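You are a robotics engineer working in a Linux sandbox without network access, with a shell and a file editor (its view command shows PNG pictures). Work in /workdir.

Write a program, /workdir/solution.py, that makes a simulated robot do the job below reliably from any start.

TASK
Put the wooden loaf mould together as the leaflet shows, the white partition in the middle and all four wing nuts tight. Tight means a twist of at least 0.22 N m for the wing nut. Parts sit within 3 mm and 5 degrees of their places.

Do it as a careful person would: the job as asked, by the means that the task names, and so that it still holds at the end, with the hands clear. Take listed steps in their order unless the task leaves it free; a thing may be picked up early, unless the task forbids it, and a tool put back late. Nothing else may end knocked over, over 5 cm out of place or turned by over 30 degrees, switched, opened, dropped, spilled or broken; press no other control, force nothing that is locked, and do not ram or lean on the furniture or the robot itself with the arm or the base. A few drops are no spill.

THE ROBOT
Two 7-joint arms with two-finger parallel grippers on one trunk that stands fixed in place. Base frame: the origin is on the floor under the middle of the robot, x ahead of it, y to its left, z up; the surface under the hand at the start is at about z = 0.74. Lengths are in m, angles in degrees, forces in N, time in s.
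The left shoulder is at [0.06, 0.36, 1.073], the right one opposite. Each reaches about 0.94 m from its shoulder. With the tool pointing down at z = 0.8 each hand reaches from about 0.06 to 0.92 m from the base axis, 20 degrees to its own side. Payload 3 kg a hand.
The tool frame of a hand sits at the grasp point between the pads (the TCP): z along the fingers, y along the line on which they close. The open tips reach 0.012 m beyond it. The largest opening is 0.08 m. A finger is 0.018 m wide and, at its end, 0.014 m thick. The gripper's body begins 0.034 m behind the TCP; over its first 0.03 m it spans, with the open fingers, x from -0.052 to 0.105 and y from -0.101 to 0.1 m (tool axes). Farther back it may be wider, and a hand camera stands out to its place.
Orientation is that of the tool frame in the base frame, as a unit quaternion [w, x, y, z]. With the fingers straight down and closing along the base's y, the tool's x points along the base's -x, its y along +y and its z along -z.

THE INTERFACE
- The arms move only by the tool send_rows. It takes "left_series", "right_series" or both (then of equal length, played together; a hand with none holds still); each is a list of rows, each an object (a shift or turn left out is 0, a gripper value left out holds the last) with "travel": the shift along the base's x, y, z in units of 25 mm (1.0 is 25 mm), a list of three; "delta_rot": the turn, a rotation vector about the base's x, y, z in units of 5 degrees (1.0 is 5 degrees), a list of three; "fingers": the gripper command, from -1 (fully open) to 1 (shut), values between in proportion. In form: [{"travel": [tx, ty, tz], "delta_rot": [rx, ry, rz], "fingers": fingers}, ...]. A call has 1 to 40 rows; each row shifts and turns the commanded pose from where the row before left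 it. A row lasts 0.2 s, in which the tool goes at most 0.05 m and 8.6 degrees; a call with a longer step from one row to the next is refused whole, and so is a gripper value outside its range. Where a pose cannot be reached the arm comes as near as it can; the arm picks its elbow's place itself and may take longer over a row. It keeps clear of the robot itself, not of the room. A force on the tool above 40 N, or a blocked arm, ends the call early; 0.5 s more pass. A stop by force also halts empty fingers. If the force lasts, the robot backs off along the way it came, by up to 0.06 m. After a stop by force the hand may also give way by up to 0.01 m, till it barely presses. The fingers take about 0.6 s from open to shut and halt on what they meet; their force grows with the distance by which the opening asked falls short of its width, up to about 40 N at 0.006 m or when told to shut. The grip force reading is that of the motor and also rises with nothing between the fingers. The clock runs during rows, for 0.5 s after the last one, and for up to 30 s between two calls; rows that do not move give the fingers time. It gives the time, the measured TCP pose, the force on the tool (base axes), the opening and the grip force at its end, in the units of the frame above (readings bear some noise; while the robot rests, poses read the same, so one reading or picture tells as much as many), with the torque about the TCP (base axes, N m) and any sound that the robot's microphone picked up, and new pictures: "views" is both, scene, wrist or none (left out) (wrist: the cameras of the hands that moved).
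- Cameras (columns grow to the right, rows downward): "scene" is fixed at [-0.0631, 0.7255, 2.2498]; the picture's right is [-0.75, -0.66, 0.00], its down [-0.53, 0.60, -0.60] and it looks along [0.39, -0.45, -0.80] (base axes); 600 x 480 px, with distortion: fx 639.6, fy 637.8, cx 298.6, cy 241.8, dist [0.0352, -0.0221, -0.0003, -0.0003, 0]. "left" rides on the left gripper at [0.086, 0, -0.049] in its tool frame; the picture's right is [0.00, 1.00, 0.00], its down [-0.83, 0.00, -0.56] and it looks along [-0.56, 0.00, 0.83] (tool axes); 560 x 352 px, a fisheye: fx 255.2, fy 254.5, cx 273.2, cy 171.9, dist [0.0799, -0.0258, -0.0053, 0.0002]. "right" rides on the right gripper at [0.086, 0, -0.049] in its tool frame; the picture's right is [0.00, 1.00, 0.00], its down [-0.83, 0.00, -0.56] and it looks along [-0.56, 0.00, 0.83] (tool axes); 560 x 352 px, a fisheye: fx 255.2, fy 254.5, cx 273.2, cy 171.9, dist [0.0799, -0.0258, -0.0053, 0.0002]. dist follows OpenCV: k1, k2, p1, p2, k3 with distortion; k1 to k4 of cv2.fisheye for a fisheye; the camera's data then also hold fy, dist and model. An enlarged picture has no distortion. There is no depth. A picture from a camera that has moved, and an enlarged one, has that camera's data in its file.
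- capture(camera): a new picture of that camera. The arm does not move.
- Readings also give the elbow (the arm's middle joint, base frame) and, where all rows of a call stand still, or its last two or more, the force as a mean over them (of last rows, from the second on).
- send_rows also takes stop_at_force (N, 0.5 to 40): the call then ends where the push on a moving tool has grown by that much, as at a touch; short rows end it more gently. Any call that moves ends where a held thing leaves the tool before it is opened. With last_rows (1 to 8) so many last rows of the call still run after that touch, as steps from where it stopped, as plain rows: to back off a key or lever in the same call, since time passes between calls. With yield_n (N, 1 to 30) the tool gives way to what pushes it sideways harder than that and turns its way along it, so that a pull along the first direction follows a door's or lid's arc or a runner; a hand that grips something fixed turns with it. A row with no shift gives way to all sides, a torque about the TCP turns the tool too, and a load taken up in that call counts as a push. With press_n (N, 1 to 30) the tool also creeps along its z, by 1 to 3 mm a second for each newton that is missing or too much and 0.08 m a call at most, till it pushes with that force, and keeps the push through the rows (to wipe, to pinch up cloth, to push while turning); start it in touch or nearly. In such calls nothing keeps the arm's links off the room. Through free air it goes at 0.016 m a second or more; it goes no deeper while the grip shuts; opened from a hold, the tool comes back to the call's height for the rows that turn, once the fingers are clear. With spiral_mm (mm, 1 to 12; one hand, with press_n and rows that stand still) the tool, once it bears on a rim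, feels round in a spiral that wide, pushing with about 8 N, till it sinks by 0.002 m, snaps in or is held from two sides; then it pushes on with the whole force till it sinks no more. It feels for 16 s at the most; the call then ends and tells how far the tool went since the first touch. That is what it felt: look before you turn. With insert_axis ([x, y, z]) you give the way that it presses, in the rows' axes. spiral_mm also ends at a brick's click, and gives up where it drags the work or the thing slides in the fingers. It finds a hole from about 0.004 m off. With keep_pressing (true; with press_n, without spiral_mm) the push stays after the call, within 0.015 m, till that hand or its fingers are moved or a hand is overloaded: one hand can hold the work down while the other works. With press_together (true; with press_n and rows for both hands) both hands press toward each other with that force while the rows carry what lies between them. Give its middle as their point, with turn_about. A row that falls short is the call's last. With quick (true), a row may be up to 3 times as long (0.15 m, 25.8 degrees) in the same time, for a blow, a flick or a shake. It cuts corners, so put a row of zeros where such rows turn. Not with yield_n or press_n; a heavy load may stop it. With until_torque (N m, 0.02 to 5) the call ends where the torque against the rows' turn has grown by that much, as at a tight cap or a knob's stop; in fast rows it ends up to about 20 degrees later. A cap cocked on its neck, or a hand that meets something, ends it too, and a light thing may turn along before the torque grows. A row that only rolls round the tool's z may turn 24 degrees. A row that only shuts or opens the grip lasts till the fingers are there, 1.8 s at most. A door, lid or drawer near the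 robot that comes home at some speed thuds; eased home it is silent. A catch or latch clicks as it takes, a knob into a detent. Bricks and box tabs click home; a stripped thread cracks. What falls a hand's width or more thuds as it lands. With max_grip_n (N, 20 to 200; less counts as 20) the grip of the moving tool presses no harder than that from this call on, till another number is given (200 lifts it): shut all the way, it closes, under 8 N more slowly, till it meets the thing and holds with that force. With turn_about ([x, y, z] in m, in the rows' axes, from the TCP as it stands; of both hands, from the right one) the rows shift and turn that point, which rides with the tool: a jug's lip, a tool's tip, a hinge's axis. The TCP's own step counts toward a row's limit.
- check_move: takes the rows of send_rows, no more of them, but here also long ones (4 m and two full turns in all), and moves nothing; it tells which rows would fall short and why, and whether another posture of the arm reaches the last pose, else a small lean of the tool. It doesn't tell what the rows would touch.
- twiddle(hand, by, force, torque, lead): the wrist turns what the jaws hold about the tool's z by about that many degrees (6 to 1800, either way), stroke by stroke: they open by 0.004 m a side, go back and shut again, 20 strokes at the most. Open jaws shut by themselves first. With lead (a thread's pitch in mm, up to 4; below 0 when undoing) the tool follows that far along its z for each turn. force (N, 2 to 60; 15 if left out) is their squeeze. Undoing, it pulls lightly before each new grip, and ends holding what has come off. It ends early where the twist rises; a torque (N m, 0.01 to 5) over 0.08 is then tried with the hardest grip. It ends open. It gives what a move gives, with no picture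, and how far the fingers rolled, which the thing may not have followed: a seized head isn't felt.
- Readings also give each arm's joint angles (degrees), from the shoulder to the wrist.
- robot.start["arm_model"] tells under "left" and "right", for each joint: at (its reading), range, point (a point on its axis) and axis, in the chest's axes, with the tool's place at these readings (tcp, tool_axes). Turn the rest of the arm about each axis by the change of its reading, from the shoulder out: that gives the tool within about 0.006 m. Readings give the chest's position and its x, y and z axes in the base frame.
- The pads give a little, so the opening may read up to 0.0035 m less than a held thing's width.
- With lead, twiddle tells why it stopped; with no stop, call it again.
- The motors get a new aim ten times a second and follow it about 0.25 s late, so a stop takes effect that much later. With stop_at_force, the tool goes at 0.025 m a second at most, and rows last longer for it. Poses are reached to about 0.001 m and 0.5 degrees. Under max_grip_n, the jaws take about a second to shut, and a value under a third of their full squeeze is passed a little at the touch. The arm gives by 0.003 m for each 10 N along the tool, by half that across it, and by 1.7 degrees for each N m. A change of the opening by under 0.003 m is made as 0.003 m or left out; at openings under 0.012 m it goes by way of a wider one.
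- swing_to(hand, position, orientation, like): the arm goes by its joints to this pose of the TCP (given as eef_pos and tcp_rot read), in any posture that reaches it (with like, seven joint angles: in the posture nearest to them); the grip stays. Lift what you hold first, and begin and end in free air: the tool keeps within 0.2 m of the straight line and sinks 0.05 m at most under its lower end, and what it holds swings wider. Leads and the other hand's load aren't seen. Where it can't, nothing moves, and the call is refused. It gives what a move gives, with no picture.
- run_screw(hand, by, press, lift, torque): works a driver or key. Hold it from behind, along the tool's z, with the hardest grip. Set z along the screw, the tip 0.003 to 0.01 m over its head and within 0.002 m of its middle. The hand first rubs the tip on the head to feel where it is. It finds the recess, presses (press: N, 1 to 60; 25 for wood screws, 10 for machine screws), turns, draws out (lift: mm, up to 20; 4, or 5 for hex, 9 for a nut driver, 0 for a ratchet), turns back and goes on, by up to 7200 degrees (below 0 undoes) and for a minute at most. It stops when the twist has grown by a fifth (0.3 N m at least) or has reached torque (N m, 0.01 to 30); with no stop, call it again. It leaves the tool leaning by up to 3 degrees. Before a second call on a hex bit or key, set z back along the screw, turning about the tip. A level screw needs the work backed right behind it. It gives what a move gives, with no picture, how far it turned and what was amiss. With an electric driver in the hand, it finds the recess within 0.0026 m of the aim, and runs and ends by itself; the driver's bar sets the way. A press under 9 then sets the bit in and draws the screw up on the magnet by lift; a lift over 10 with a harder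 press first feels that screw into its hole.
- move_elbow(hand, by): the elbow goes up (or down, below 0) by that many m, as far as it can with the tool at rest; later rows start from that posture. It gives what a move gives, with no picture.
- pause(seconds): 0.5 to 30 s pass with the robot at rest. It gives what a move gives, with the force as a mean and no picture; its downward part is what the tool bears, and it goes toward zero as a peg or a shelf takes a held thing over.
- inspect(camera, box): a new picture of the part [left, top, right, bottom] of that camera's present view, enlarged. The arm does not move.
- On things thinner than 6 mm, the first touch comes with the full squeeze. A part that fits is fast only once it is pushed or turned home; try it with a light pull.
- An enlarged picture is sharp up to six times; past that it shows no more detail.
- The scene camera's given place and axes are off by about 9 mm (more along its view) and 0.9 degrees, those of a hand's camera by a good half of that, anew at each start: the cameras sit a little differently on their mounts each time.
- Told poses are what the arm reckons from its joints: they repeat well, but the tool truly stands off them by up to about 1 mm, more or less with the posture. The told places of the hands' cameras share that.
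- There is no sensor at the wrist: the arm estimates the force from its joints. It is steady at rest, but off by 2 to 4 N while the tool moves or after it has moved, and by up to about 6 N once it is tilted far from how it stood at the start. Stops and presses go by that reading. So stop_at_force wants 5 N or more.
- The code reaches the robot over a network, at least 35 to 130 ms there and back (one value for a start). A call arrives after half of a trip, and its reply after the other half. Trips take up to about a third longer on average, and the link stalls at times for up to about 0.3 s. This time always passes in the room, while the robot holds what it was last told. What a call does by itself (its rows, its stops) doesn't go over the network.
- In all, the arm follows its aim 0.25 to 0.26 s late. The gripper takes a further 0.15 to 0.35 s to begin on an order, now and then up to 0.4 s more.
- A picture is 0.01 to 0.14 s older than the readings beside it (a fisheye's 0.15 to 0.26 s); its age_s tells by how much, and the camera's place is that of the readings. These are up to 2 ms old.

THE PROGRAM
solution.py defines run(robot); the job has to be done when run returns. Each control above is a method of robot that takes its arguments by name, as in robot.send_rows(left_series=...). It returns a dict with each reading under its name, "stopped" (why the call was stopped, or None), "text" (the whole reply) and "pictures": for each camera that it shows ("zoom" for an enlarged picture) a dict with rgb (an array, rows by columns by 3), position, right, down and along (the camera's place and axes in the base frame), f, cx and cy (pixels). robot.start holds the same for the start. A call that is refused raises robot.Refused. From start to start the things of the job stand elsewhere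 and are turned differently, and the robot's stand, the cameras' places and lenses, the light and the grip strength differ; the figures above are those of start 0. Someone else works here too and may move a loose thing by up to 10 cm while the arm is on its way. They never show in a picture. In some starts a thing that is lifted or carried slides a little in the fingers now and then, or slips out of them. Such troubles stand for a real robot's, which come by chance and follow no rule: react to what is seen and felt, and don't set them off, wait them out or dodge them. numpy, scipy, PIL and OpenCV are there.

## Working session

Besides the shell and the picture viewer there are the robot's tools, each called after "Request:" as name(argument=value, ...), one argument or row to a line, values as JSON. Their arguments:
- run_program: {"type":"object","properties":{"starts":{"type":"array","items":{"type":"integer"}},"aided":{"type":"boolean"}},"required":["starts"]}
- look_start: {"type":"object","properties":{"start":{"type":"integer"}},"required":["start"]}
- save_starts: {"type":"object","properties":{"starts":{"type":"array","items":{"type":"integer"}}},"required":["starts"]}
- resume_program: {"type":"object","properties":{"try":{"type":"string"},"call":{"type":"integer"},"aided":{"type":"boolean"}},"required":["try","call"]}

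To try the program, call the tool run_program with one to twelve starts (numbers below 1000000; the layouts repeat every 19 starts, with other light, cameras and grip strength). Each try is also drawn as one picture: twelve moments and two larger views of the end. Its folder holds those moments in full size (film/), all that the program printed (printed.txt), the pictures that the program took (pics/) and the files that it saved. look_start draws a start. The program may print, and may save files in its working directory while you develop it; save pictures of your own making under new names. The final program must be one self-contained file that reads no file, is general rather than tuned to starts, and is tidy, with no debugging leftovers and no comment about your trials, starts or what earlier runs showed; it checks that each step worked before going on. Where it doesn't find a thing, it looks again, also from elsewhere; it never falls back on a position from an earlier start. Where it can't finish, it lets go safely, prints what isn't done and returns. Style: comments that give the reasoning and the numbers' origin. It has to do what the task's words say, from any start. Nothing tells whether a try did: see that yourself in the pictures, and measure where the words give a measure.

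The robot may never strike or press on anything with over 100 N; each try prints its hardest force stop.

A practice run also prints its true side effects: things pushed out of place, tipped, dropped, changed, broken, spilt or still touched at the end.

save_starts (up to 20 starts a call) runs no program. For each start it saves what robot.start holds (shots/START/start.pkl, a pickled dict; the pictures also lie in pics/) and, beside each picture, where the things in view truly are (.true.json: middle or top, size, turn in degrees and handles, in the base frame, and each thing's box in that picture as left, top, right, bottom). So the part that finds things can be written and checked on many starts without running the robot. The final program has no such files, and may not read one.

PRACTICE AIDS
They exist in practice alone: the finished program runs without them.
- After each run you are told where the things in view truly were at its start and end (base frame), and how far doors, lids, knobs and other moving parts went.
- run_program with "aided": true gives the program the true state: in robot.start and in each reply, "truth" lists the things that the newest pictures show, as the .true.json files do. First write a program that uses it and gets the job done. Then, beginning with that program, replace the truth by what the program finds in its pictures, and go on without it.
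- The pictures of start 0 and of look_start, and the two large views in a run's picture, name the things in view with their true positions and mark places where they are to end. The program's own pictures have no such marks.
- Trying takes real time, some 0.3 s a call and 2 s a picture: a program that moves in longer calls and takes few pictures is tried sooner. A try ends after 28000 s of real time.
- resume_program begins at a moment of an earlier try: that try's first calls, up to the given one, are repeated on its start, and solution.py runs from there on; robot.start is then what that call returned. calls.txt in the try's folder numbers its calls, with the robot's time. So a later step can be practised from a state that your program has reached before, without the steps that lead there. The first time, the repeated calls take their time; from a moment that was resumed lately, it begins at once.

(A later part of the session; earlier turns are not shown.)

```bash
cd /workdir && cat src/60_nuts.py
```

```text
TIPS = np.array([[0.0174, 0, 0.0148], [-0.0174, 0, 0.0148]])  # where the pads meet a nut's wings
SPAN = 0.0346       # the opening that reads with a nut held so
NUT_OPENING = 0.045  # 5 mm to spare on either side of the wings
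NUT_POINTS = NUT.marks[:, 0]
RIGHTS_ITSELF = 30  # a nut let go at less tilt falls onto its seat; by its shape it tips over from about 38


class Nut(Thing):
    """A wing nut; wound is how far it has been screwed on, in degrees."""
    def __init__(self, middle, support=1.0):
        super().__init__('nut', LUMP, Pose(middle - NUT_MIDDLE), support)
        self.wound, self.tight = 0.0, False


def tilts(hold):
    """A held nut's tilt for each lean that the hand can take just above the table."""
    return {lean: tilt(Pose(R=hand_axes(0, lean)) @ hold) for lean in range(-39, 64, 3)}


def has_room(pose, room, width=SPAN):
    """Whether the hand can be here, open or shut on a nut, and come here from above; it may touch the floor."""
    fingers = Boxes(*finger_corners(NUT_OPENING), *finger_corners(width))
    return (fingers.at(pose).gap(room) > -0.0002 and HAND.at(pose).gap(room) > 0.003
            and all((HAND + fingers).at(pose.moved(up * Z)).gap(room) > 0.0005 for up in (0.003, 0.015, 0.04, 0.08)))


def landings(hold, width):
    """Hand poses that set a held nut on the floor at the origin, each with a cost; the best first.

    Where the fingers reach lower than the nut, it is let go from up to 4 mm above the floor.
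    """
    floor, found = Boxes([(-1, -1, -1), (1, 1, 0)]), []
    for lean, left in tilts(hold).items():
        points = hold(NUT_POINTS) @ hand_axes(0, lean).T
        for drop in range(5):
            pose = Pose(-np.r_[points.mean(0)[:2], points[:, 2].min() - drop / 1000], hand_axes(0, lean))
            if has_room(pose, floor, width):
                miss = max(left - 12, 0) if left < RIGHTS_ITSELF else 25 + abs(left - 88)
                found.append((miss + 3 * drop + 0.02 * abs(lean), pose))
                break
    return sorted(found, key=lambda landing: landing[0])


def tip_grips(nut, room, leans):
    """Hand poses that take a nut by its wing tips, each with how far (mm) the lower tip lies within the pad."""
    tips, found = nut.pose(TIPS), []
    low, high = tips[np.argsort(tips[:, 2])]
    level, slope = unit((high - low) * [1, 1, 0]), 90 - angle(high - low, Z)
    for yaw, lean in product((heading(level) - 90, heading(level) + 90), leans):
        # The hand may follow the wings' slope in part; friction holds up to 16 degrees of what remains.
        for inset, share in product((8, 6, 4.5, 3.5, 2.7, 2, 1.5, 1.1), (0, 0.5, 1) if slope > 6 else (0,)):
            R = turn(np.cross(level, Z), share * slope) @ hand_axes(yaw, lean)
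            # The lower tip goes to the pad's lowest corner, and the nut midway between the pads.
            spot = np.array([-np.sign(lean) * (9 - inset), 1000 * (low - tips.mean(0)) @ R[:, 1], 12.4 - inset]) / 1000
            if slope * (1 - share) < 16 and has_room(Pose(low - R @ spot, R), room):
                found.append((Pose(low - R @ spot, R), inset))
                break
    return found


def rough_grips(nut, room):
    """Hand poses that get some hold of a nut however it lies, each with a cost and the width held."""
    points, middle, found = nut.pose(NUT_POINTS), nut.pose(0.007 * Z), []
    for yaw, lean in product(range(0, 360, 15), (0, -18, 18, -33, 33, 48)):
        for inset in (6, 4, 2, 0, -2):
            R = hand_axes(yaw, lean)
            pose = Pose(middle - R @ [-np.sign(lean) * 0.004, 0, (12.4 - inset) / 1000], R)
            local = pose.inv()(points)
            local = local[(np.abs(local[:, 0]) < 0.008) & (local[:, 2] < 0.0114)]
            if len(local) > 20:
                a, b = (local[s * local[:, 1] > (s * local[:, 1]).max() - 0.0005].mean(0) for s in (-1, 1))
                pose = pose.moved(R[:, 1] * (a[1] + b[1]) / 2)
                if 0.009 < b[1] - a[1] < 0.03 and angle(b - a, Y) < 30 and has_room(pose, room, b[1] - a[1]):
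                    found.append((pose, angle(b - a, Y) - 2 * inset, b[1] - a[1]))
                    break
    return found


class Nutwork(Righting):
    """Finding the nuts and standing them on their seats."""
    def __init__(self, robot):
        super().__init__(robot)
        self.looks, self.duds = NutLooks(), []

    def find_parts(self, views):
        """Also take the places that look most like the nuts still missing."""
        super().find_parts(views)
        tall = bulk(thing for thing in self.things if thing.name != 'board')
        cleats = [board.pose(middle) for board in self.named('board')
                  for middle, half in zip(board.shape.body.middle, board.shape.body.half) if 0.005 < half[0] < 0.01]
        found = []
        for place, score in EdgeMap(views, 0.752, *AREA, screens(self.things), 0.002).tangles(40):
            if (score > 0.06 and Boxes([place - 0.002, place + [0.002, 0.002, 0.2]]).gap(tall) > 0.004
                    and min(arm.stretch(place) for arm in self.arms) < 0.83):
                doubts = sum(np.linalg.norm(place - other) < 0.012 for other in cleats + self.duds)
                found.append((score / 2 ** doubts, place))
        found.sort(key=lambda spot: -spot[0])
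        log('spots', [(p[:2].round(3).tolist(), round(float(s), 2)) for s, p in found[:7]])
        self.things += [Nut(place, score) for score, place in found[:4 - len(self.named('nut'))]]

    def roll_room(self, arm, pose, q):
        """How far (degrees) the hand, fingers down, can roll back and on: within its stops, and clear of things."""
        room, chain, ends = self.room(arm), arm.chain, []
        for step in (-5, 5):
            roll = 0
            while (chain.low[6] < q[6] + chain.clockwise * np.radians(roll + step) < chain.high[6]
                   and HAND.at(pose.turned(-Z, roll + step)).gap(room) > 0.005):
                roll += step
            ends.append(roll)
        return ends

    def stand_over(self, arm, place, above, sweep, yaws=(0, 90, 180, 270), asides=()):
        """Bring the hand, fingers down, above a place where it can roll through the sweep; False if it can't.

        It stops short of that by the first of the asides that has room.
        """
        options = []
        for pose in (Pose(place, hand_axes(yaw)) for yaw in yaws):
            for q in arm.chain.postures(pose.moved(above * Z)):
                if np.ptp(self.roll_room(arm, pose, q)) >= sweep:
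                    options.append((arm.chain.strain(q) + 0.1 * abs(q[6] - arm.q[6]), pose.moved(above * Z), q))
        if not options:
            return False
        _, pose, q = min(options, key=lambda option: option[0])
        for stand in map(pose.moved, asides):
            joints = arm.chain.ik(q, stand) if arm.stretch(stand.p) < FARTHEST else None
            if joints is not None and arm.body(stand, q=joints).gap(self.room(arm)) > 0.015:
                pose, q = stand, joints
                break
        arm.travel(pose, q)
        return True

    def look_round(self, arm, place, guesses=()):
        """The pose of a nut near this place below the hand, from pictures of three sides; None if there is none."""
        back, on = self.roll_room(arm, arm.aim, arm.q)
        first, way = (max(back, -240), 1) if -back < on else (min(on, 240), -1)
        views = []
        arm.fingers(0.08)
        for roll in (first, *[way * min(on - back, 240) / 2] * 2):
            arm.send(arm.roll_rows(roll) + [row()])
            arm.rest()
            views.append(arm.zoom(cube(place, 0.028)))
        dump('study%d' % self.state['t'], [(pk(v), arm.fix) for v in views] + [place])
        pose, support = fit_nut([*self.looks.search(views, place), *guesses], views, (0.004, 0.004, 0.004, 15, 15, 15),
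                                screens(self.seated(*WOOD)))
        log('   support', support, (pose(NUT_MIDDLE) - place) * 1000, 'tilt %.0f' % tilt(pose))
        keep('study', views[0], NUT, pose)
        return pose if support > 0.35 else None

    def study(self, arm, nut):
        """Find how a loose nut lies."""
        place = nut.pose(NUT_MIDDLE)
        far = arm.stretch(place)
        for height, back in ((0.855, 0), (0.87, 0.025), (0.9, 0.05), (0.92, 0.08)):
            stand = place + (np.clip(far - back, NEAREST, FARTHEST) - far) * arm.outward(place)
            if self.stand_over(arm, np.r_[stand[:2], height], 0, 240):
                break
        else:
            raise Trouble('there is no room to look at a nut')
        pose = self.look_round(arm, place)
        if not pose:
            self.duds.append(place)
            raise Lost('a nut is not where it seemed to be')
        nut.shape, nut.pose, nut.support = NUT, self.settled(pose), 1.0
        log('study', arm.name, pose(NUT_MIDDLE), 'tilt %.0f roll %.0f settled %.1f' % (tilt(pose), 90 - angle(pose.R[:, 0], Z), (nut.pose.p - pose.p)[2] * 1000))

    def settled(self, pose):
        """A nut's pose, raised or lowered onto the table or a board: the pictures tell its height to 4 mm only."""
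        points = pose(NUT_POINTS)
        floor = np.full(len(points), TABLE)
        for board in self.named('board'):
            floor[(np.abs(board.pose.inv()(points)[:, :2]) < BOARD_HALF - 0.0025).all(1)] = BOARD
        drop = (points[:, 2] - floor).min()
        return pose.moved(-drop * Z) if abs(drop) < 0.005 else pose

    def come_down(self, arm, pose, q):
        """Lower the hand to a pose, or onto the floor just about there; False if it is held up before."""
        arm.travel(pose.moved(0.07 * Z), q)
        if not arm.load:
            arm.fingers(NUT_OPENING)
        arm.line(pose.moved(0.025 * Z), step=0.02, still=0)
        if not arm.line(pose.moved(0.008 * Z), step=0.005, stop_at_force=12):
            # The arm lands up to a millimetre off; what it reads here is made good on the last bit.
            arm.aim = arm.aim.toward(arm.pose, 0.4)
            arm.line(pose.moved(-0.001 * Z), step=0.002, stop_at_force=8)
        log('   down err', (arm.pose.p - pose.p) * 1000, arm.read('contact_force'), self.state['stopped'] and self.state['stopped'][:20])
        return arm.pose.p[2] < pose.p[2] + 0.003

    def pinch(self, arm, nut, grip, q, width=SPAN):
        """Lift a nut at this grip; False if the fingers didn't shut on the width expected."""
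        if self.come_down(arm, grip, q):
            arm.fingers(0, max_grip_n=200)
            st(arm, 'pinched')
        if abs(arm.opening - width) > (0.002 if width == SPAN else 0.4 * width):
            self.let_go(arm)
            return False
        hold = arm.pose.inv() @ nut.pose
        arm.load, arm.hold = nut, hold.moved(-Y * hold(TIPS)[:, 1].mean()) if width == SPAN else hold
        arm.shift(0.014 * Z, step=0.005, still=0)
        arm.shift(0.03 * Z, step=0.015)
        return True

    def check_nut_hold(self, arm, view):
        """Measure how a nut sits in the fingers: it may have swivelled about its tips, or slid. False if unclear."""
        near = product((0, -12, 12), [0], (0, -0.002, 0.002))
        far = product((0, -12, 12, -25, 25, -40, 40), np.arange(-2, 3) * 0.003, np.arange(-3, 4) * 0.002)
        pivot = TIPS.mean(0)
        for starts in (near, far):
            guesses = [arm.pose @ Pose(arm.hold(pivot) + [x, 0, z], turn(Y, swivel) @ arm.hold.R) @ Pose(-pivot)
                       for swivel, x, z in starts]
            pose, support = fit_nut(guesses, [view], (0.002, 0.001, 0.002, 6, 8, 6), axes=arm.pose.R)
            if support > 0.6:
                break
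        hold = arm.pose.inv() @ pose
        log('   nut hold', hold(TIPS).mean(0) * 1000, (hold(TIPS).mean(0) - arm.hold(TIPS).mean(0)) * 1000, rotvec(hold.R @ arm.hold.R.T).round(1), 'tilt %.0f' % tilt(pose), support, 'op', arm.opening, starts is far)
        dump('hold%d' % self.state['t'], (pk(view), arm.fix, arm.hold.p, arm.hold.R, self.base.pose.p, self.base.pose.R))
        keep('nuthold', view, NUT, pose)
        if support > 0.45:
            arm.hold = hold
        return support > 0.45

    def resting_place(self, arm, taker):
        """A hand pose and posture that set the held nut down for the taker.

        It is to stand upright if the hand can lean so far, or else lie on its side, with room for the
        leaning grip that rights it next.
        """
        room, stances = self.room(arm), landings(arm.hold, arm.opening)
        options = [(cost + 15 * np.linalg.norm(spot - arm.pose.p) + 40 * max(taker.stretch(spot) - 0.65, 0)
                    - 40 * min(self.inside(spot), 0.08), stance, spot)
                   for spot in self.free_spots(arm, taker) for cost, stance in stances[:5] + stances[5::4]]
        for _, stance, spot in sorted(options, key=lambda option: option[0]):
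            found = []
            for yaw in range(0, 360, 30):
                pose = flat(*spot, yaw) @ stance
                nut = pose @ arm.hold
                axes = hand_axes(yaw) if tilt(nut) < RIGHTS_ITSELF else hand_axes(heading(-nut.R[:, 2]), -24)
                then = Pose(spot + 0.02 * Z, axes)
                if HAND.at(then).gap(room) > 0.008 and has_room(pose, room.widened(0.003), arm.opening):
                    q, next_q = arm.posture(pose, room), taker.posture(then, room)
                    if q is not None and next_q is not None:
                        strains = arm.chain.strain(q), taker.chain.strain(next_q)
                        way = 0.15 * abs(q[6] - arm.q[6]) + 10 * arm.chain.bulge(arm.q, q)
                        if max(strains) < 2.6:
                            found.append((sum(strains) + way, pose, q))
            if found:
                return min(found, key=lambda f: f[0])[1:]
        raise Trouble('there is no place to set a nut down')

    def set_down(self, arm, taker):
        nut, (pose, q) = arm.load, self.resting_place(arm, taker)
        log('   set down', pose.p, 'tilt %.0f lean %.0f' % (tilt(pose @ arm.hold), angle(pose.R[:, 2], -Z)), np.degrees(q).round())
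        self.come_down(arm, pose, q)
        nut.pose = arm.pose @ arm.hold
        self.let_go(arm, 0.052)

    def turning_grip(self, arm, nut):
        """The grip, with its posture and width, after which a nut can be set down the nearest to upright."""
        room = self.room(arm, nut).widened(0.0015)

        def tips():
            for pose, inset in tip_grips(nut, room, (0, -4, 4, -12, -20, -26, -31, -35, 15, 30, 40, 46, 51)):
                left = min(tilts(pose.inv() @ nut.pose).values()) + 3  # the farthest leans aren't to be had everywhere
                yield pose, (max(left - 15, 0) if left < RIGHTS_ITSELF else 30 + left / 5) + 25 / inset, SPAN

        for grips in (tips, lambda: rough_grips(nut, room)):
            for pose, _, width in sorted(grips(), key=lambda grip: grip[1]):
                q = arm.posture(pose, room)
                if q is not None and arm.chain.strain(q) < 2.8:
                    log('   pick lean %.0f cost %.0f' % (angle(pose.R[:, 2], -Z) * np.sign(pose.R[2, 0]), _), grips is tips, np.degrees(q).round())
                    return pose, q, width
        raise Trouble('no grip was found for a nut')

    def turn_over(self, arm, nut, taker):
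        """Take a nut up and set it down again, as near upright as may be and in the taker's reach."""
        if self.pinch(arm, nut, *self.turning_grip(arm, nut)):
            if abs(arm.opening - SPAN) < 0.002:
                arm.rest()
                self.check_nut_hold(arm, arm.zoom(cube((arm.pose @ arm.hold)(NUT_MIDDLE), 0.022)))
            self.set_down(arm, taker)
```

```bash
cd /workdir && cat src/70_screw.py
```

```text
TIGHT = 0.3      # N m that the twist has to read; 0.22 is asked, and the mean of the readings is good to 0.05
FREE_RUN = 1500  # degrees that a nut surely runs free: it starts 5.5 mm above its seat, and the pitch is 1 mm
FORK_HEIGHT = SIDE_TOP + 0.017  # the TCP's, with the fingertips 4.5 mm above the side


class Job(Nutwork):
    """Screwing the nuts on, and the job as a whole."""
    def touch(self, arm):
        """Lower the held nut till it bears, and leave it pressing with about 3 N; gives the hand's height.

        The force reading may jump in free air, so a touch counts only once it repeats.
        """
        height = 0
        for _ in range(4):
            arm.shift(-0.015 * Z, step=0.0015, stop_at_force=8, still=0)
            st(arm, 'touch', (self.state['stopped'] or '')[:20])
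            was, height = height, arm.pose.p[2]
            if abs(was - height) < 0.001:
                break
        arm.shift(-0.001 * Z)
        st(arm, 'pressed')
        return arm.pose.p[2]

    def find_stud(self, view, guess, others):
        """The place of a stud's top at the guess's height, or None."""
        fits = [fit(STUD, Pose(guess + [x, y, 0]), [view], (0.0015, 0.0008, 0.0004),
                    (0.002, 0.002, 0.0001, 0.01, 0.01, 0.01), others)
                for x, y in product(np.arange(-5, 6) * 0.0011, repeat=2)]
        pose, support, _ = max(fits, key=lambda f: f[1] * min(f[2], 20))
        log('   stud', (pose.p - guess) * 1000, support, _, sorted([round(f[1], 2) for f in fits if np.linalg.norm(f[0].p - pose.p) > 0.001])[-2:])
        keep('stud', view, STUD, pose)
        return pose.p if support > 0.3 else None

    def onto_stud(self, arm, seat):
        """Set the held nut onto its stud; False if it has to be gripped anew.

        It is first stood on the side, behind the stud. That levels it, tells the hand's height with the nut
        on the wood, and shows nut and stud on one plane, where a single picture gives the way between them.
        """
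        for _ in range(3):
            endward = unit(seat.p * X)
            beside = seat.moved(-0.026 * endward)
            yaws = heading(self.base.pose.R @ -endward) + np.array([0, 25, -25, 45, -45])
            # No hand reaches a nut that has fallen into the mould, so the mould is looked at from beside it.
            place = (self.base.pose @ beside).p
            asides = [self.base.pose.R @ (np.sign(seat.p) * [x, y, 0]) for x, y in ((0, 0.09), (0.09, 0.07), (0.12, 0))]
            asides.sort(key=lambda aside: np.linalg.norm(place + aside - arm.aim.p))
            if not self.stand_over(arm, place + arm.hold.p[2] * Z, 0.035, 215, yaws, asides):
                raise Trouble('the hand has no room to turn at a stud')
            self.refit_mould([arm.look()], arm)
            low = Pose((self.base.pose @ beside).p - arm.aim.R @ arm.hold.p + 0.008 * Z, arm.aim.R)
            arm.line(low.moved(0.01 * Z), low, step=0.015)
            on_wood = self.touch(arm)
            arm.rest()
            view = arm.zoom(cube((self.base.pose @ seat.toward(beside, 0.6)).p + 0.008 * Z, 0.024))
            clear = self.check_nut_hold(arm, view)
            nut, hand = arm.pose @ arm.hold, arm.pose
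            guess = np.r_[(self.base.pose @ seat).p[:2], nut.p[2] + STUD_TOP - SIDE_TOP]
            top = self.find_stud(view, guess, [(NUT, nut)])
            arm.shift(0.015 * Z, step=0.008, still=0)
            # Off the hand's axis or aslant, the nut would bind as the hand rolls.
            if not clear or tilt(nut) > 5 or np.linalg.norm(arm.hold.p[:2]) > 0.0025:
                break
            if top is not None:
                over = hand.moved((top - nut.p) * [1, 1, 0] + 0.013 * Z)
                arm.line(over, step=0.012)
                arm.aim = arm.aim.toward(arm.pose, 0.4)
                arm.line(over)
                log('   over err', (arm.pose.p - over.p) * 1000)
                # The stud stands 9 mm above the wood, and its end goes 3.5 mm into a nut that is centred.
                arm.load.seat = seat  # should it slip now, the stud is the first place to look for it
                height = self.touch(arm) - on_wood
                log('   height %.1f' % (height * 1000))
                if 0.002 < height < 0.0073:
                    return True
                arm.shift(0.012 * Z, step=0.006, still=0)
                arm.load.seat = None
        arm.shift(0.03 * Z)
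        return False

    def screw_on(self, arm, nut, seat):
        """Take an upright nut by its tips, set it onto a stud and give it up to half a turn."""
        room = self.room(arm, nut).widened(0.0015)
        nut.pose = self.settled(flat(*nut.pose(TIPS).mean(0)[:2], nut.pose.p[2], heading(nut.pose.R[:, 0])))
        grips = [(pose, arm.posture(pose, room)) for pose, inset in tip_grips(nut, room, [0]) if inset > 4]
        grips = [(pose, q) for pose, q in grips if q is not None]
        if not grips:
            return self.turn_over(arm, nut, arm)
        if not self.pinch(arm, nut, *min(grips, key=lambda g: arm.chain.strain(g[1]) + 0.1 * abs(g[1][6] - arm.q[6]))):
            return
        if not self.onto_stud(arm, seat):
            return self.set_down(arm, arm)
        held = arm.pose @ arm.hold
        self.place_mould(self.base.pose.moved((held.p - (self.base.pose @ seat).p) * [1, 1, 0]))
        arm.load, nut.wound = None, min(self.roll_room(arm, arm.aim, arm.q)[1], 180)
        arm.send(arm.roll_rows(nut.wound, 12) + [row()], until_torque=0.5)
        st(arm, 'rolled on %d' % nut.wound, self.state['stopped'])
        self.let_go(arm, NUT_OPENING, 0.025 * Z)

    def twist(self, arm):
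        """The torque against the hand's clockwise turn: a mean, since a reading under load is 0.08 N m off."""
        readings = []
        for _ in range(2):
            arm.rest()
            readings.append(arm.read('ft_torque')[2])
        log('      twist', np.array(readings), 'q7 %.0f' % np.degrees(arm.q[6]), arm.read('contact_force'), arm.opening)
        return np.mean(readings)

    def pull_tight(self, arm, most):
        """Turn on in small steps, by at most so many degrees, and open; True if the nut has taken the twist."""
        loaded = 0
        for step in range(int(min(most, 60) / 5)):
            arm.send(arm.roll_rows(5))
            loaded = self.twist(arm)
            if loaded > TIGHT + 0.13 or (step > 4 and loaded < 0.1):  # the reading's zero is up to 0.1 N m off
                break
        arm.fingers(NUT_OPENING)
        return loaded - self.twist(arm) > TIGHT

    def straddle(self, arm, nut):
        """See that a nut sits on its stud, and bring the fingers down round it; gives the heading of its wings."""
        yaws = heading(-arm.aim.R[:, 0]) + np.arange(0, 360, 90)
        if not self.stand_over(arm, np.r_[nut.pose.p[:2], FORK_HEIGHT], 0.035, 215, yaws):
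            raise Trouble('the hand has no room to turn at a stud')
        place = nut.pose.p + max(0.0055 - nut.wound / 360000, 0) * Z
        pose = self.look_round(arm, place + NUT_MIDDLE, [flat(*place, yaw) for yaw in range(0, 180, 20)])
        if not pose or tilt(pose) > 15:
            nut.seat = None
            raise Lost('a nut is not on its stud')
        self.place_mould(self.base.pose.moved((pose(0.008 * Z) - nut.pose.p) * [1, 1, 0]))
        arm.fingers(NUT_OPENING + 0.005)
        over = Pose([*nut.pose.p[:2], arm.aim.p[2]], arm.aim.R)
        if arm.line(over, over.moved((FORK_HEIGHT - over.p[2]) * Z), step=0.005, stop_at_force=10):
            raise Lost('the fingers met something on the way to a stud')
        return heading(pose.R[:, 0])

    def wind(self, arm, nut, wings):
        """Wind a nut down and tight, by half turns; this ends early if the fingers don't get its boss.

        The fingers shut on the boss, with the wings standing out between them. So the pads' edges drive the
        wings, where a grip on their tips would slip at 0.1 N m.
        """
        for _ in range(18):  # it takes about thirteen
            back, on = self.roll_room(arm, arm.aim, arm.q)
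            last = on - np.clip(on - back - 200, 0, 25)  # some room is kept for the last pull
            start = last - 200 + (heading(arm.aim.R[:, 0]) - wings - last + 200) % 180
            arm.send(arm.roll_rows(start) + [row((FORK_HEIGHT - arm.aim.p[2]) * Z), row(opening=0)])
            st(arm, 'grip %d..%d' % (start, last))
            if not 0.0095 < arm.opening < 0.0155:  # the boss tapers from 15 to 12 mm, and the pads give a little
                return
            wings = heading(arm.aim.R[:, 0])
            rows = arm.roll_rows(last - start, 18 if nut.wound + last - start < FREE_RUN else 6)
            stopped = arm.send([row(-0.0005 * Z)] + rows, until_torque=0.3)  # down by half a turn's pitch
            st(arm, 'stroke %d' % nut.wound, stopped and stopped[:60])
            if stopped:
                nut.tight = self.pull_tight(arm, self.roll_room(arm, arm.aim, arm.q)[1])
            else:
                arm.fingers(NUT_OPENING)
            nut.wound += (wings - heading(arm.aim.R[:, 0]) + 60) % 360 - 60
            if nut.tight:
                return
            wings = heading(arm.aim.R[:, 0]) + (10 if stopped else 0)  # under load the wings lag

    def tighten(self, arm, nut):
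        for _ in range(3):
            self.wind(arm, nut, self.straddle(arm, nut))
            self.let_go(arm, NUT_OPENING, 0.035 * Z)
            if nut.tight:
                log('TIGHT', nut.wound / 360, self.state['t'])
                keep('done', arm.zoom(cube(nut.pose(NUT_MIDDLE), 0.025)), NUT, Pose())
                return
        raise Trouble('a nut does not draw tight')

    def handiest(self, point):
        """The arm that works most easily at a point."""
        return min(self.arms, key=lambda arm: effort(arm, point))

    def put_nut(self):
        """Pair the loose nuts with the free studs and the arms, and put on the easiest of them."""
        nuts, seats = self.loose('nut'), self.free_seats('nut')
        if not nuts:
            raise Lost('a nut was not found')

        def way(nut, seat):
            place, stud = nut.pose.p, (self.base.pose @ seat).p
            handed = effort(self.handiest(place), place) + 1
            return min(((effort(arm, stud) + min(effort(arm, place), handed) + np.linalg.norm(place - stud), arm)
                        for arm in self.arms), key=lambda option: option[0])

        order = min(permutations(seats), key=lambda order: sum(way(*pair)[0] for pair in zip(nuts, order)))
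        # What hardly looked like a nut in the survey comes last.
        nut, seat = min(zip(nuts, order), key=lambda pair: (pair[0].support < 0.14, way(*pair)[0]))
        taker = way(nut, seat)[1]
        log('NUT', nut.pose.p, seat.p, taker.name, self.state['t'])
        for _ in range(8):
            arm = taker if effort(taker, nut.pose.p) < 1 else self.handiest(nut.pose.p)
            self.study(arm, nut)
            if arm is taker and tilt(nut.pose) < 10:
                self.screw_on(arm, nut, seat)
            else:
                self.turn_over(arm, nut, taker)
            if nut.seat:
                return self.tighten(taker, nut)
        raise Trouble('a nut does not go onto its stud')

    def free_hands(self):
        """After a step has failed: put down what a hand holds, and lift the hand clear."""
        for arm in self.arms:
            if arm.load:
                arm.load.seat = None
                arm.shift(max(0.86 - (arm.pose @ arm.hold).p[2], 0) * Z, step=0.015)
                try:
                    self.set_down(arm, arm) if arm.load.name == 'nut' else self.put_aside(arm, arm)
                except (Trouble, self.robot.Refused):
                    if arm.load:  # with no way to a free spot, it is stood on whatever lies beneath it
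                        arm.shift((TABLE - arm.aim.p[2]) * Z, step=0.005, stop_at_force=8)
                        arm.load.pose = arm.pose @ arm.hold
            if arm.load or arm.pose.p[2] < 0.9:
                arm.load = None
                room, ways = self.room(arm), [0.06 * Z, -0.06 * arm.aim.R[:, 2]]
                self.let_go(arm, away=max(ways, key=lambda way: arm.body(arm.aim.moved(way)).gap(room)))

    def missing(self):
        """What is still to do, and how many of each."""
        left = {'wooden parts not in place': 6 - len(self.seated(*WOOD)),
                'nuts not tight': 4 - sum(nut.tight for nut in self.seated('nut'))}
        return {what: count for what, count in left.items() if count}

    def carry_on(self):
        """Look the table over; then do the wooden parts in the leaflet's order or, if all are in place, the nuts."""
        self.survey()
        if self.loose(*WOOD):
            for part in sorted(self.loose(*WOOD), key=lambda part: -part.pose(MIDDLE)[2]):  # one may lie on another
                while part.fallen:
                    self.stand_up(part)
            if len(self.named(*WOOD)) < 6:
                raise Lost('a wooden part was not seen')
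            for name in ('side', 'end wall', 'partition'):
                while self.loose(name):
                    self.put_next(name)
                    if name == 'side':
                        self.draw_mould()
            checkpoint(self, 'walls')
            return
        checkpoint(self, 'nuts%d' % self.surveys)
        for nut in self.seated('nut'):
            if not nut.tight:
                self.tighten(self.handiest(nut.pose.p), nut)
        while self.free_seats('nut'):
            self.put_nut()


def effort(arm, point):
    """How hard it is for an arm to work at a point, fingers down; above 1 is out of its easy reach."""
    far = arm.stretch(point)
    return abs(far - 0.55) + 100 * max(far - FARTHEST + 0.01, NEAREST - 0.02 - far, 0)


def run(robot):
    job, stalls, least = Job(robot), 0, 99
    while job.missing() and stalls < 8:  # a fallen part may take several rounds that put nothing in place
        try:
            job.free_hands()
            job.carry_on()
        except (Trouble, robot.Refused) as trouble:
            log(why())
            log(guard(job))
            print(f'{trouble}; looking again')
        left = sum(job.missing().values())
        stalls, least = 0 if left < least else stalls + 1, min(left, least)
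    try:
        job.free_hands()
        for arm in job.arms:
            job.park(arm)
    except (Trouble, robot.Refused) as trouble:
        print(trouble)
    left = ', '.join(f'{count} {what}' for what, count in job.missing().items())
    print('not done: ' + left if left else 'the mould is put together')
```

```bash
cd /workdir && sed -n 365,420p runs/035_start205/log.txt | cut -c1-200; grep -n -i "stop" runs/035_start200/log.txt runs/035_start203/log.txt | grep -v "stopped in row" | cut -c1-250 | head; grep -n -i "force" runs/035_start200/calls.txt runs/035_start203/calls.txt | head
```

```text
   pick lean -20 cost 20 True [ 53., 46., 12., 94.,-19., 21., 11.]
   travel t 1240 [ 0.3844,-0.3129, 0.831 ] top 0.85 off 0.5 0.2 elbow 0.01 sunk 0.00 q7 2
   down err [ 0.2529,-0.0206,-0.6626] [-0.2, 1.7, 2. ] None
   pinched t=1246.8 [ 0.3846,-0.3129, 0.7603] F [-0.5, 1.3, 1.4] T [-0.25, 0.09,-0.22] op 0.0345 q7 14 
   find [0.41, 0.62, 0.68, 0.68]
   nut hold [6.6183,0.0228,6.9525] [ 0.382 , 0.0228,-0.2642] [-0.1, 0.5, 0.1] tilt 98 0.6952 op 0.0345 False
   [k053]
   set down [ 0.3919,-0.1702, 0.7618] tilt 27 lean 51 [ 54., 34., 13.,115.,-90., 51.,-43.]
   travel t 1255 [ 0.3919,-0.1702, 0.8318] top 0.83 off 0.6 0.1 elbow 0.02 sunk -0.00 q7 -0
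   down err [0.3804,0.053 ,0.1019] [-1. , 2.3, 1.4] None
   travel t 1267 [ 0.3997,-0.17  , 0.855 ] top 0.85 off 0.7 0.4 elbow 0.01 sunk 0.00 q7 3
   find [0.27, 0.36, 0.39, 0.68]
   support 0.6858 [-4.8414, 0.1578,-2.6959] tilt 0
   [k054]
study left [ 0.3949,-0.1698, 0.7557] tilt 0 roll -0 settled 0.4
   travel t 1284 [ 0.3949,-0.1698, 0.8352] top 0.85 off 0.4 0.5 elbow 0.07 sunk 0.02 q7 13
   down err [ 0.3976,-0.0714,-0.9   ] [-0.6, 1.5, 2.2] None
   pinched t=1291.6 [ 0.3953,-0.17  , 0.7643] F [-1. , 1.4, 2.1] T [-0.12, 0.09,-0.24] op 0.0348 q7 -111 
EXC carry_on > put_nut > screw_on > onto_stud > stand_over > travel > line > send > g > call: the nut slipped out of the fingers
TROUBLE 2 t 1296
PRINT the nut slipped out of the fingers; looking again
CHECKPOINT npre4 t 1299
   travel t 1307 [0.33,0.52,1.08] top 1.08 off 0.7 0.2 elbow 0.04 sunk 0.01 q7 6
   travel t 1350 [0.33,0.52,1.08] top 1.11 off 0.6 0.3 elbow 0.01 sunk 0.00 q7 2
mould [0.5277,0.144 ,0.7396] 0.6301
   in place side 0.6922
   in place side 0.7026
   in place partition 0.7491
   in place end wall 0.7564
   in place end wall 0.6884

found base [0.5277,0.144 ,0.7396] 13.23 0.6235 
found side [0.5158,0.1946,0.7566] -166.8 0.7338 
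found side [0.5396,0.0933,0.7565] 13.23 0.7228 
found partition [0.5277,0.1439,0.7566] 103.2 0.6784 
found end wall [0.4342,0.122 ,0.7565] 103.2 0.676 
found end wall [0.6211,0.1659,0.7567] 103.2 0.6693 
found nut [0.6306,0.2215,0.8228] 13.23 1 
found nut [0.4247,0.0662,0.8224] 13.23 1 
found leaflet [0.8151,0.0388,0.8531] -87.79 1 
found board [0.525 ,0.4081,0.74  ] 8.855 0.7385 
found board [ 0.4679,-0.2005, 0.74  ] 8.981 0.686
spots [([0.49, -0.072], 0.26), ([0.372, 0.37], 0.24), ([0.412, 0.454], 0.14), ([0.364, -0.212], 0.13), ([0.376, -0.28], 0.11), ([0.424, 0.386], 0.11), ([0.498, -0.27], 0.08)]
CHECKPOINT nuts4 t 1386
NUT [ 0.49 ,-0.072, 0.742] [ 0.118,-0.052, 0.083] left 1386
EXC carry_on > put_nut > study: there is no room to look at a nut
TROUBLE 3 t 1386
PRINT there is no room to look at a nut; looking again
CHECKPOINT npre5 t 1386
   travel t 1402 [ 0.33,-0.52, 1.08] top 1.11 off 0.7 0.2 elbow 0.02 sunk 0.00 q7 2
   travel t 1444 [0.33,0.52,1.08] top 1.11 off 0.6 0.2 elbow 0.01 sunk 0.00 q7 1
mould [0.5279,0.1438,0.7396] 0.6323
   in place side 0.6868
   in place side 0.7033
   in place partition 0.7787
   in place end wall 0.7766
```

```bash
cd /workdir && cat tmp/resume.py; cat tmp/t77.py; cat src/20_kin.py
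```

```text
class Shim:
    def __init__(self,robot,start): self.__dict__['r']=robot; self.__dict__['start']=start
    def __getattr__(self,n): return getattr(self.r,n)
def restore(cls,robot,path):
    d=pickle.load(open(path,'rb')); kinds=[BASE,SIDE,WALL]+BOARDS+[NUT,LUMP]
    now=robot.start
    j=cls(Shim(robot,d['start'])); j.state=now; j.points,j.surveys,j.drawn=d['points'],d['surveys'],d['drawn']
    for a,(fix,parked) in zip(j.arms,d['arms']): a.fix,a.parked,a.aim=fix,parked,a.pose
    for name,k,p,R,seat,nut in d['things']:
        t=Nut(p) if name=='nut' else Thing(name,None,None)
        t.shape,t.pose=kinds[k] if isinstance(k,int) else Shape(1,[k[0][0]-k[1][0],k[0][0]+k[1][0]]),Pose(p,R)
        t.seat=None if seat is None else Pose() if seat==0 else SEATS[name][seat-1]
        if nut: t.support,t.wound,t.tight=nut
        j.things.append(t)
    if d.get('handled'):
        n,p,R,j.came_from=d['handled']; j.handled=Thing(n,SIDE if n=='side' else WALL,Pose(p,R))
    return j
__name__='x'
exec(open('/workdir/tmp/t71.py').read())
for run,n in [('032_start5',2),('032_start17',7),('031_start13',7)][int(sys.argv[1])::2]:
    j=found(run,n); part=[p for p in j.loose(*WOOD) if p.fallen][0]
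    t0=time.time(); sh=j.best_shift(part); LOG(run,sh,'%.1fs'%(time.time()-t0),j.drawn)
    if sh is not None:
        LOG([(w[0],w[1] and w[1].name) for w in (j.best_way(s,s.pose.moved(sh)) for s in j.seated('side'))])
        j.place_mould(j.base.pose.moved(sh))
        if abs(part.pose.R[2,1])<0.98: part.pose=resting(WALL,turn(Z,heading(part.pose.R[:,0]))@turn(X,90),0).moved(np.r_[part.pose(MIDDLE)[:2],TABLE])
        LOG(plan(j,part))
class Chain:
    """An arm's kinematics from robot.start['arm_model'], in the base frame."""
    REST = np.radians([0, -10, 0, 130, 0, 58, 0])  # elbow up, as the arms start

    def __init__(self, model, chest):
        self.at = np.radians(model['at'])
        short = np.outer([7, 7, 7, 2, 7, 7, 7], [1, -1])  # of the stops; near things need the elbow's whole fold
        self.low, self.high = np.radians(model['range'] + short).T
        self.point = np.array(model['point']) + chest
        self.axis = unit(np.array(model['axis']))
        self.K = np.array([np.cross(np.eye(3), a) for a in self.axis])
        self.KK = self.K @ self.K
        u, _, vt = np.linalg.svd(np.array(model['tool_axes']).T)
        self.tool = Pose(np.array(model['tcp']) + chest, u @ vt)
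        self.clockwise = np.sign(self.axis[6] @ self.tool.R[:, 2])  # the last joint's way, seen along the fingers

    def fk(self, q):
        """The tool's pose, and each joint's point and axis."""
        d = (q - self.at)[:, None, None]
        turns = np.eye(3) + np.sin(d) * self.K + (1 - np.cos(d)) * self.KK
        R, t = np.eye(3), np.zeros(3)
        points, axes = np.empty((7, 3)), np.empty((7, 3))
        for i in range(7):
            points[i], axes[i] = R @ self.point[i] + t, R @ self.axis[i]
            R = R @ turns[i]
            t = points[i] - R @ self.point[i]
        return Pose(t, R) @ self.tool, points, axes

    def forearm(self, q):
        joints = self.fk(q)[1]
        return rod(joints[3], joints[5], 0.06) + rod(joints[5], joints[6], 0.05)

    def ik(self, q, goal, rest=None, steps=40):
        """Joints near q for this pose, with the elbow drawn toward rest if given; or None."""
        q = np.array(q, float)
        for i in range(steps):
            tool, points, axes = self.fk(q)
            e = np.concatenate([goal.p - tool.p, 0.3 * cv2.Rodrigues(goal.R @ tool.R.T)[0].ravel()])
            J = np.concatenate([np.cross(axes, tool.p - points).T, 0.3 * axes.T])
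            inv = J.T @ np.linalg.inv(J @ J.T + 2e-4 * np.eye(6))
            dq = inv @ e
            if rest is not None and i < steps - 15:
                pull = 0.3 * (rest - q) * [1, 1, 1, 1, 1, 1, 0]
                dq += pull - inv @ (J @ pull)
            elif np.abs(e).max() < 2e-4:
                return q
            q = np.clip(q + dq / max(1, np.abs(dq).max() / 0.4), self.low, self.high)
        return None

    def strain(self, q):
        """How awkward a posture is: far from rest, near a stop, or nearly stretched."""
        near = np.maximum(0.25 - np.minimum(q - self.low, self.high - q), 0)
        return np.linalg.norm((q - self.REST)[:6]) + 4 * near.sum()

    def bulge(self, a, b):
        """How far the tool may swing out of the straight line as the joints go from one posture to another.

        Half a turn of the forearm counts as 0.06 m, since the arm will rather swing its elbow than do that.
        """
        places = np.array([self.fk(q)[0].p for q in np.linspace(a, b, 5)])
        return max(*np.linalg.norm(places - np.linspace(places[0], places[-1], 5), axis=1), 0.02 * abs(b[4] - a[4]))

    def postures(self, goal):
        """Elbow-up postures that reach the pose, the easiest first."""
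        found = []
        for roll in (-45, -150, 60):
            q = self.ik(np.r_[self.REST[:6], np.radians(roll)], goal, self.REST)
            if q is not None and all(np.abs(q - other).max() > 0.5 for other in found):
                found.append(q)
        return sorted(found, key=self.strain)
```

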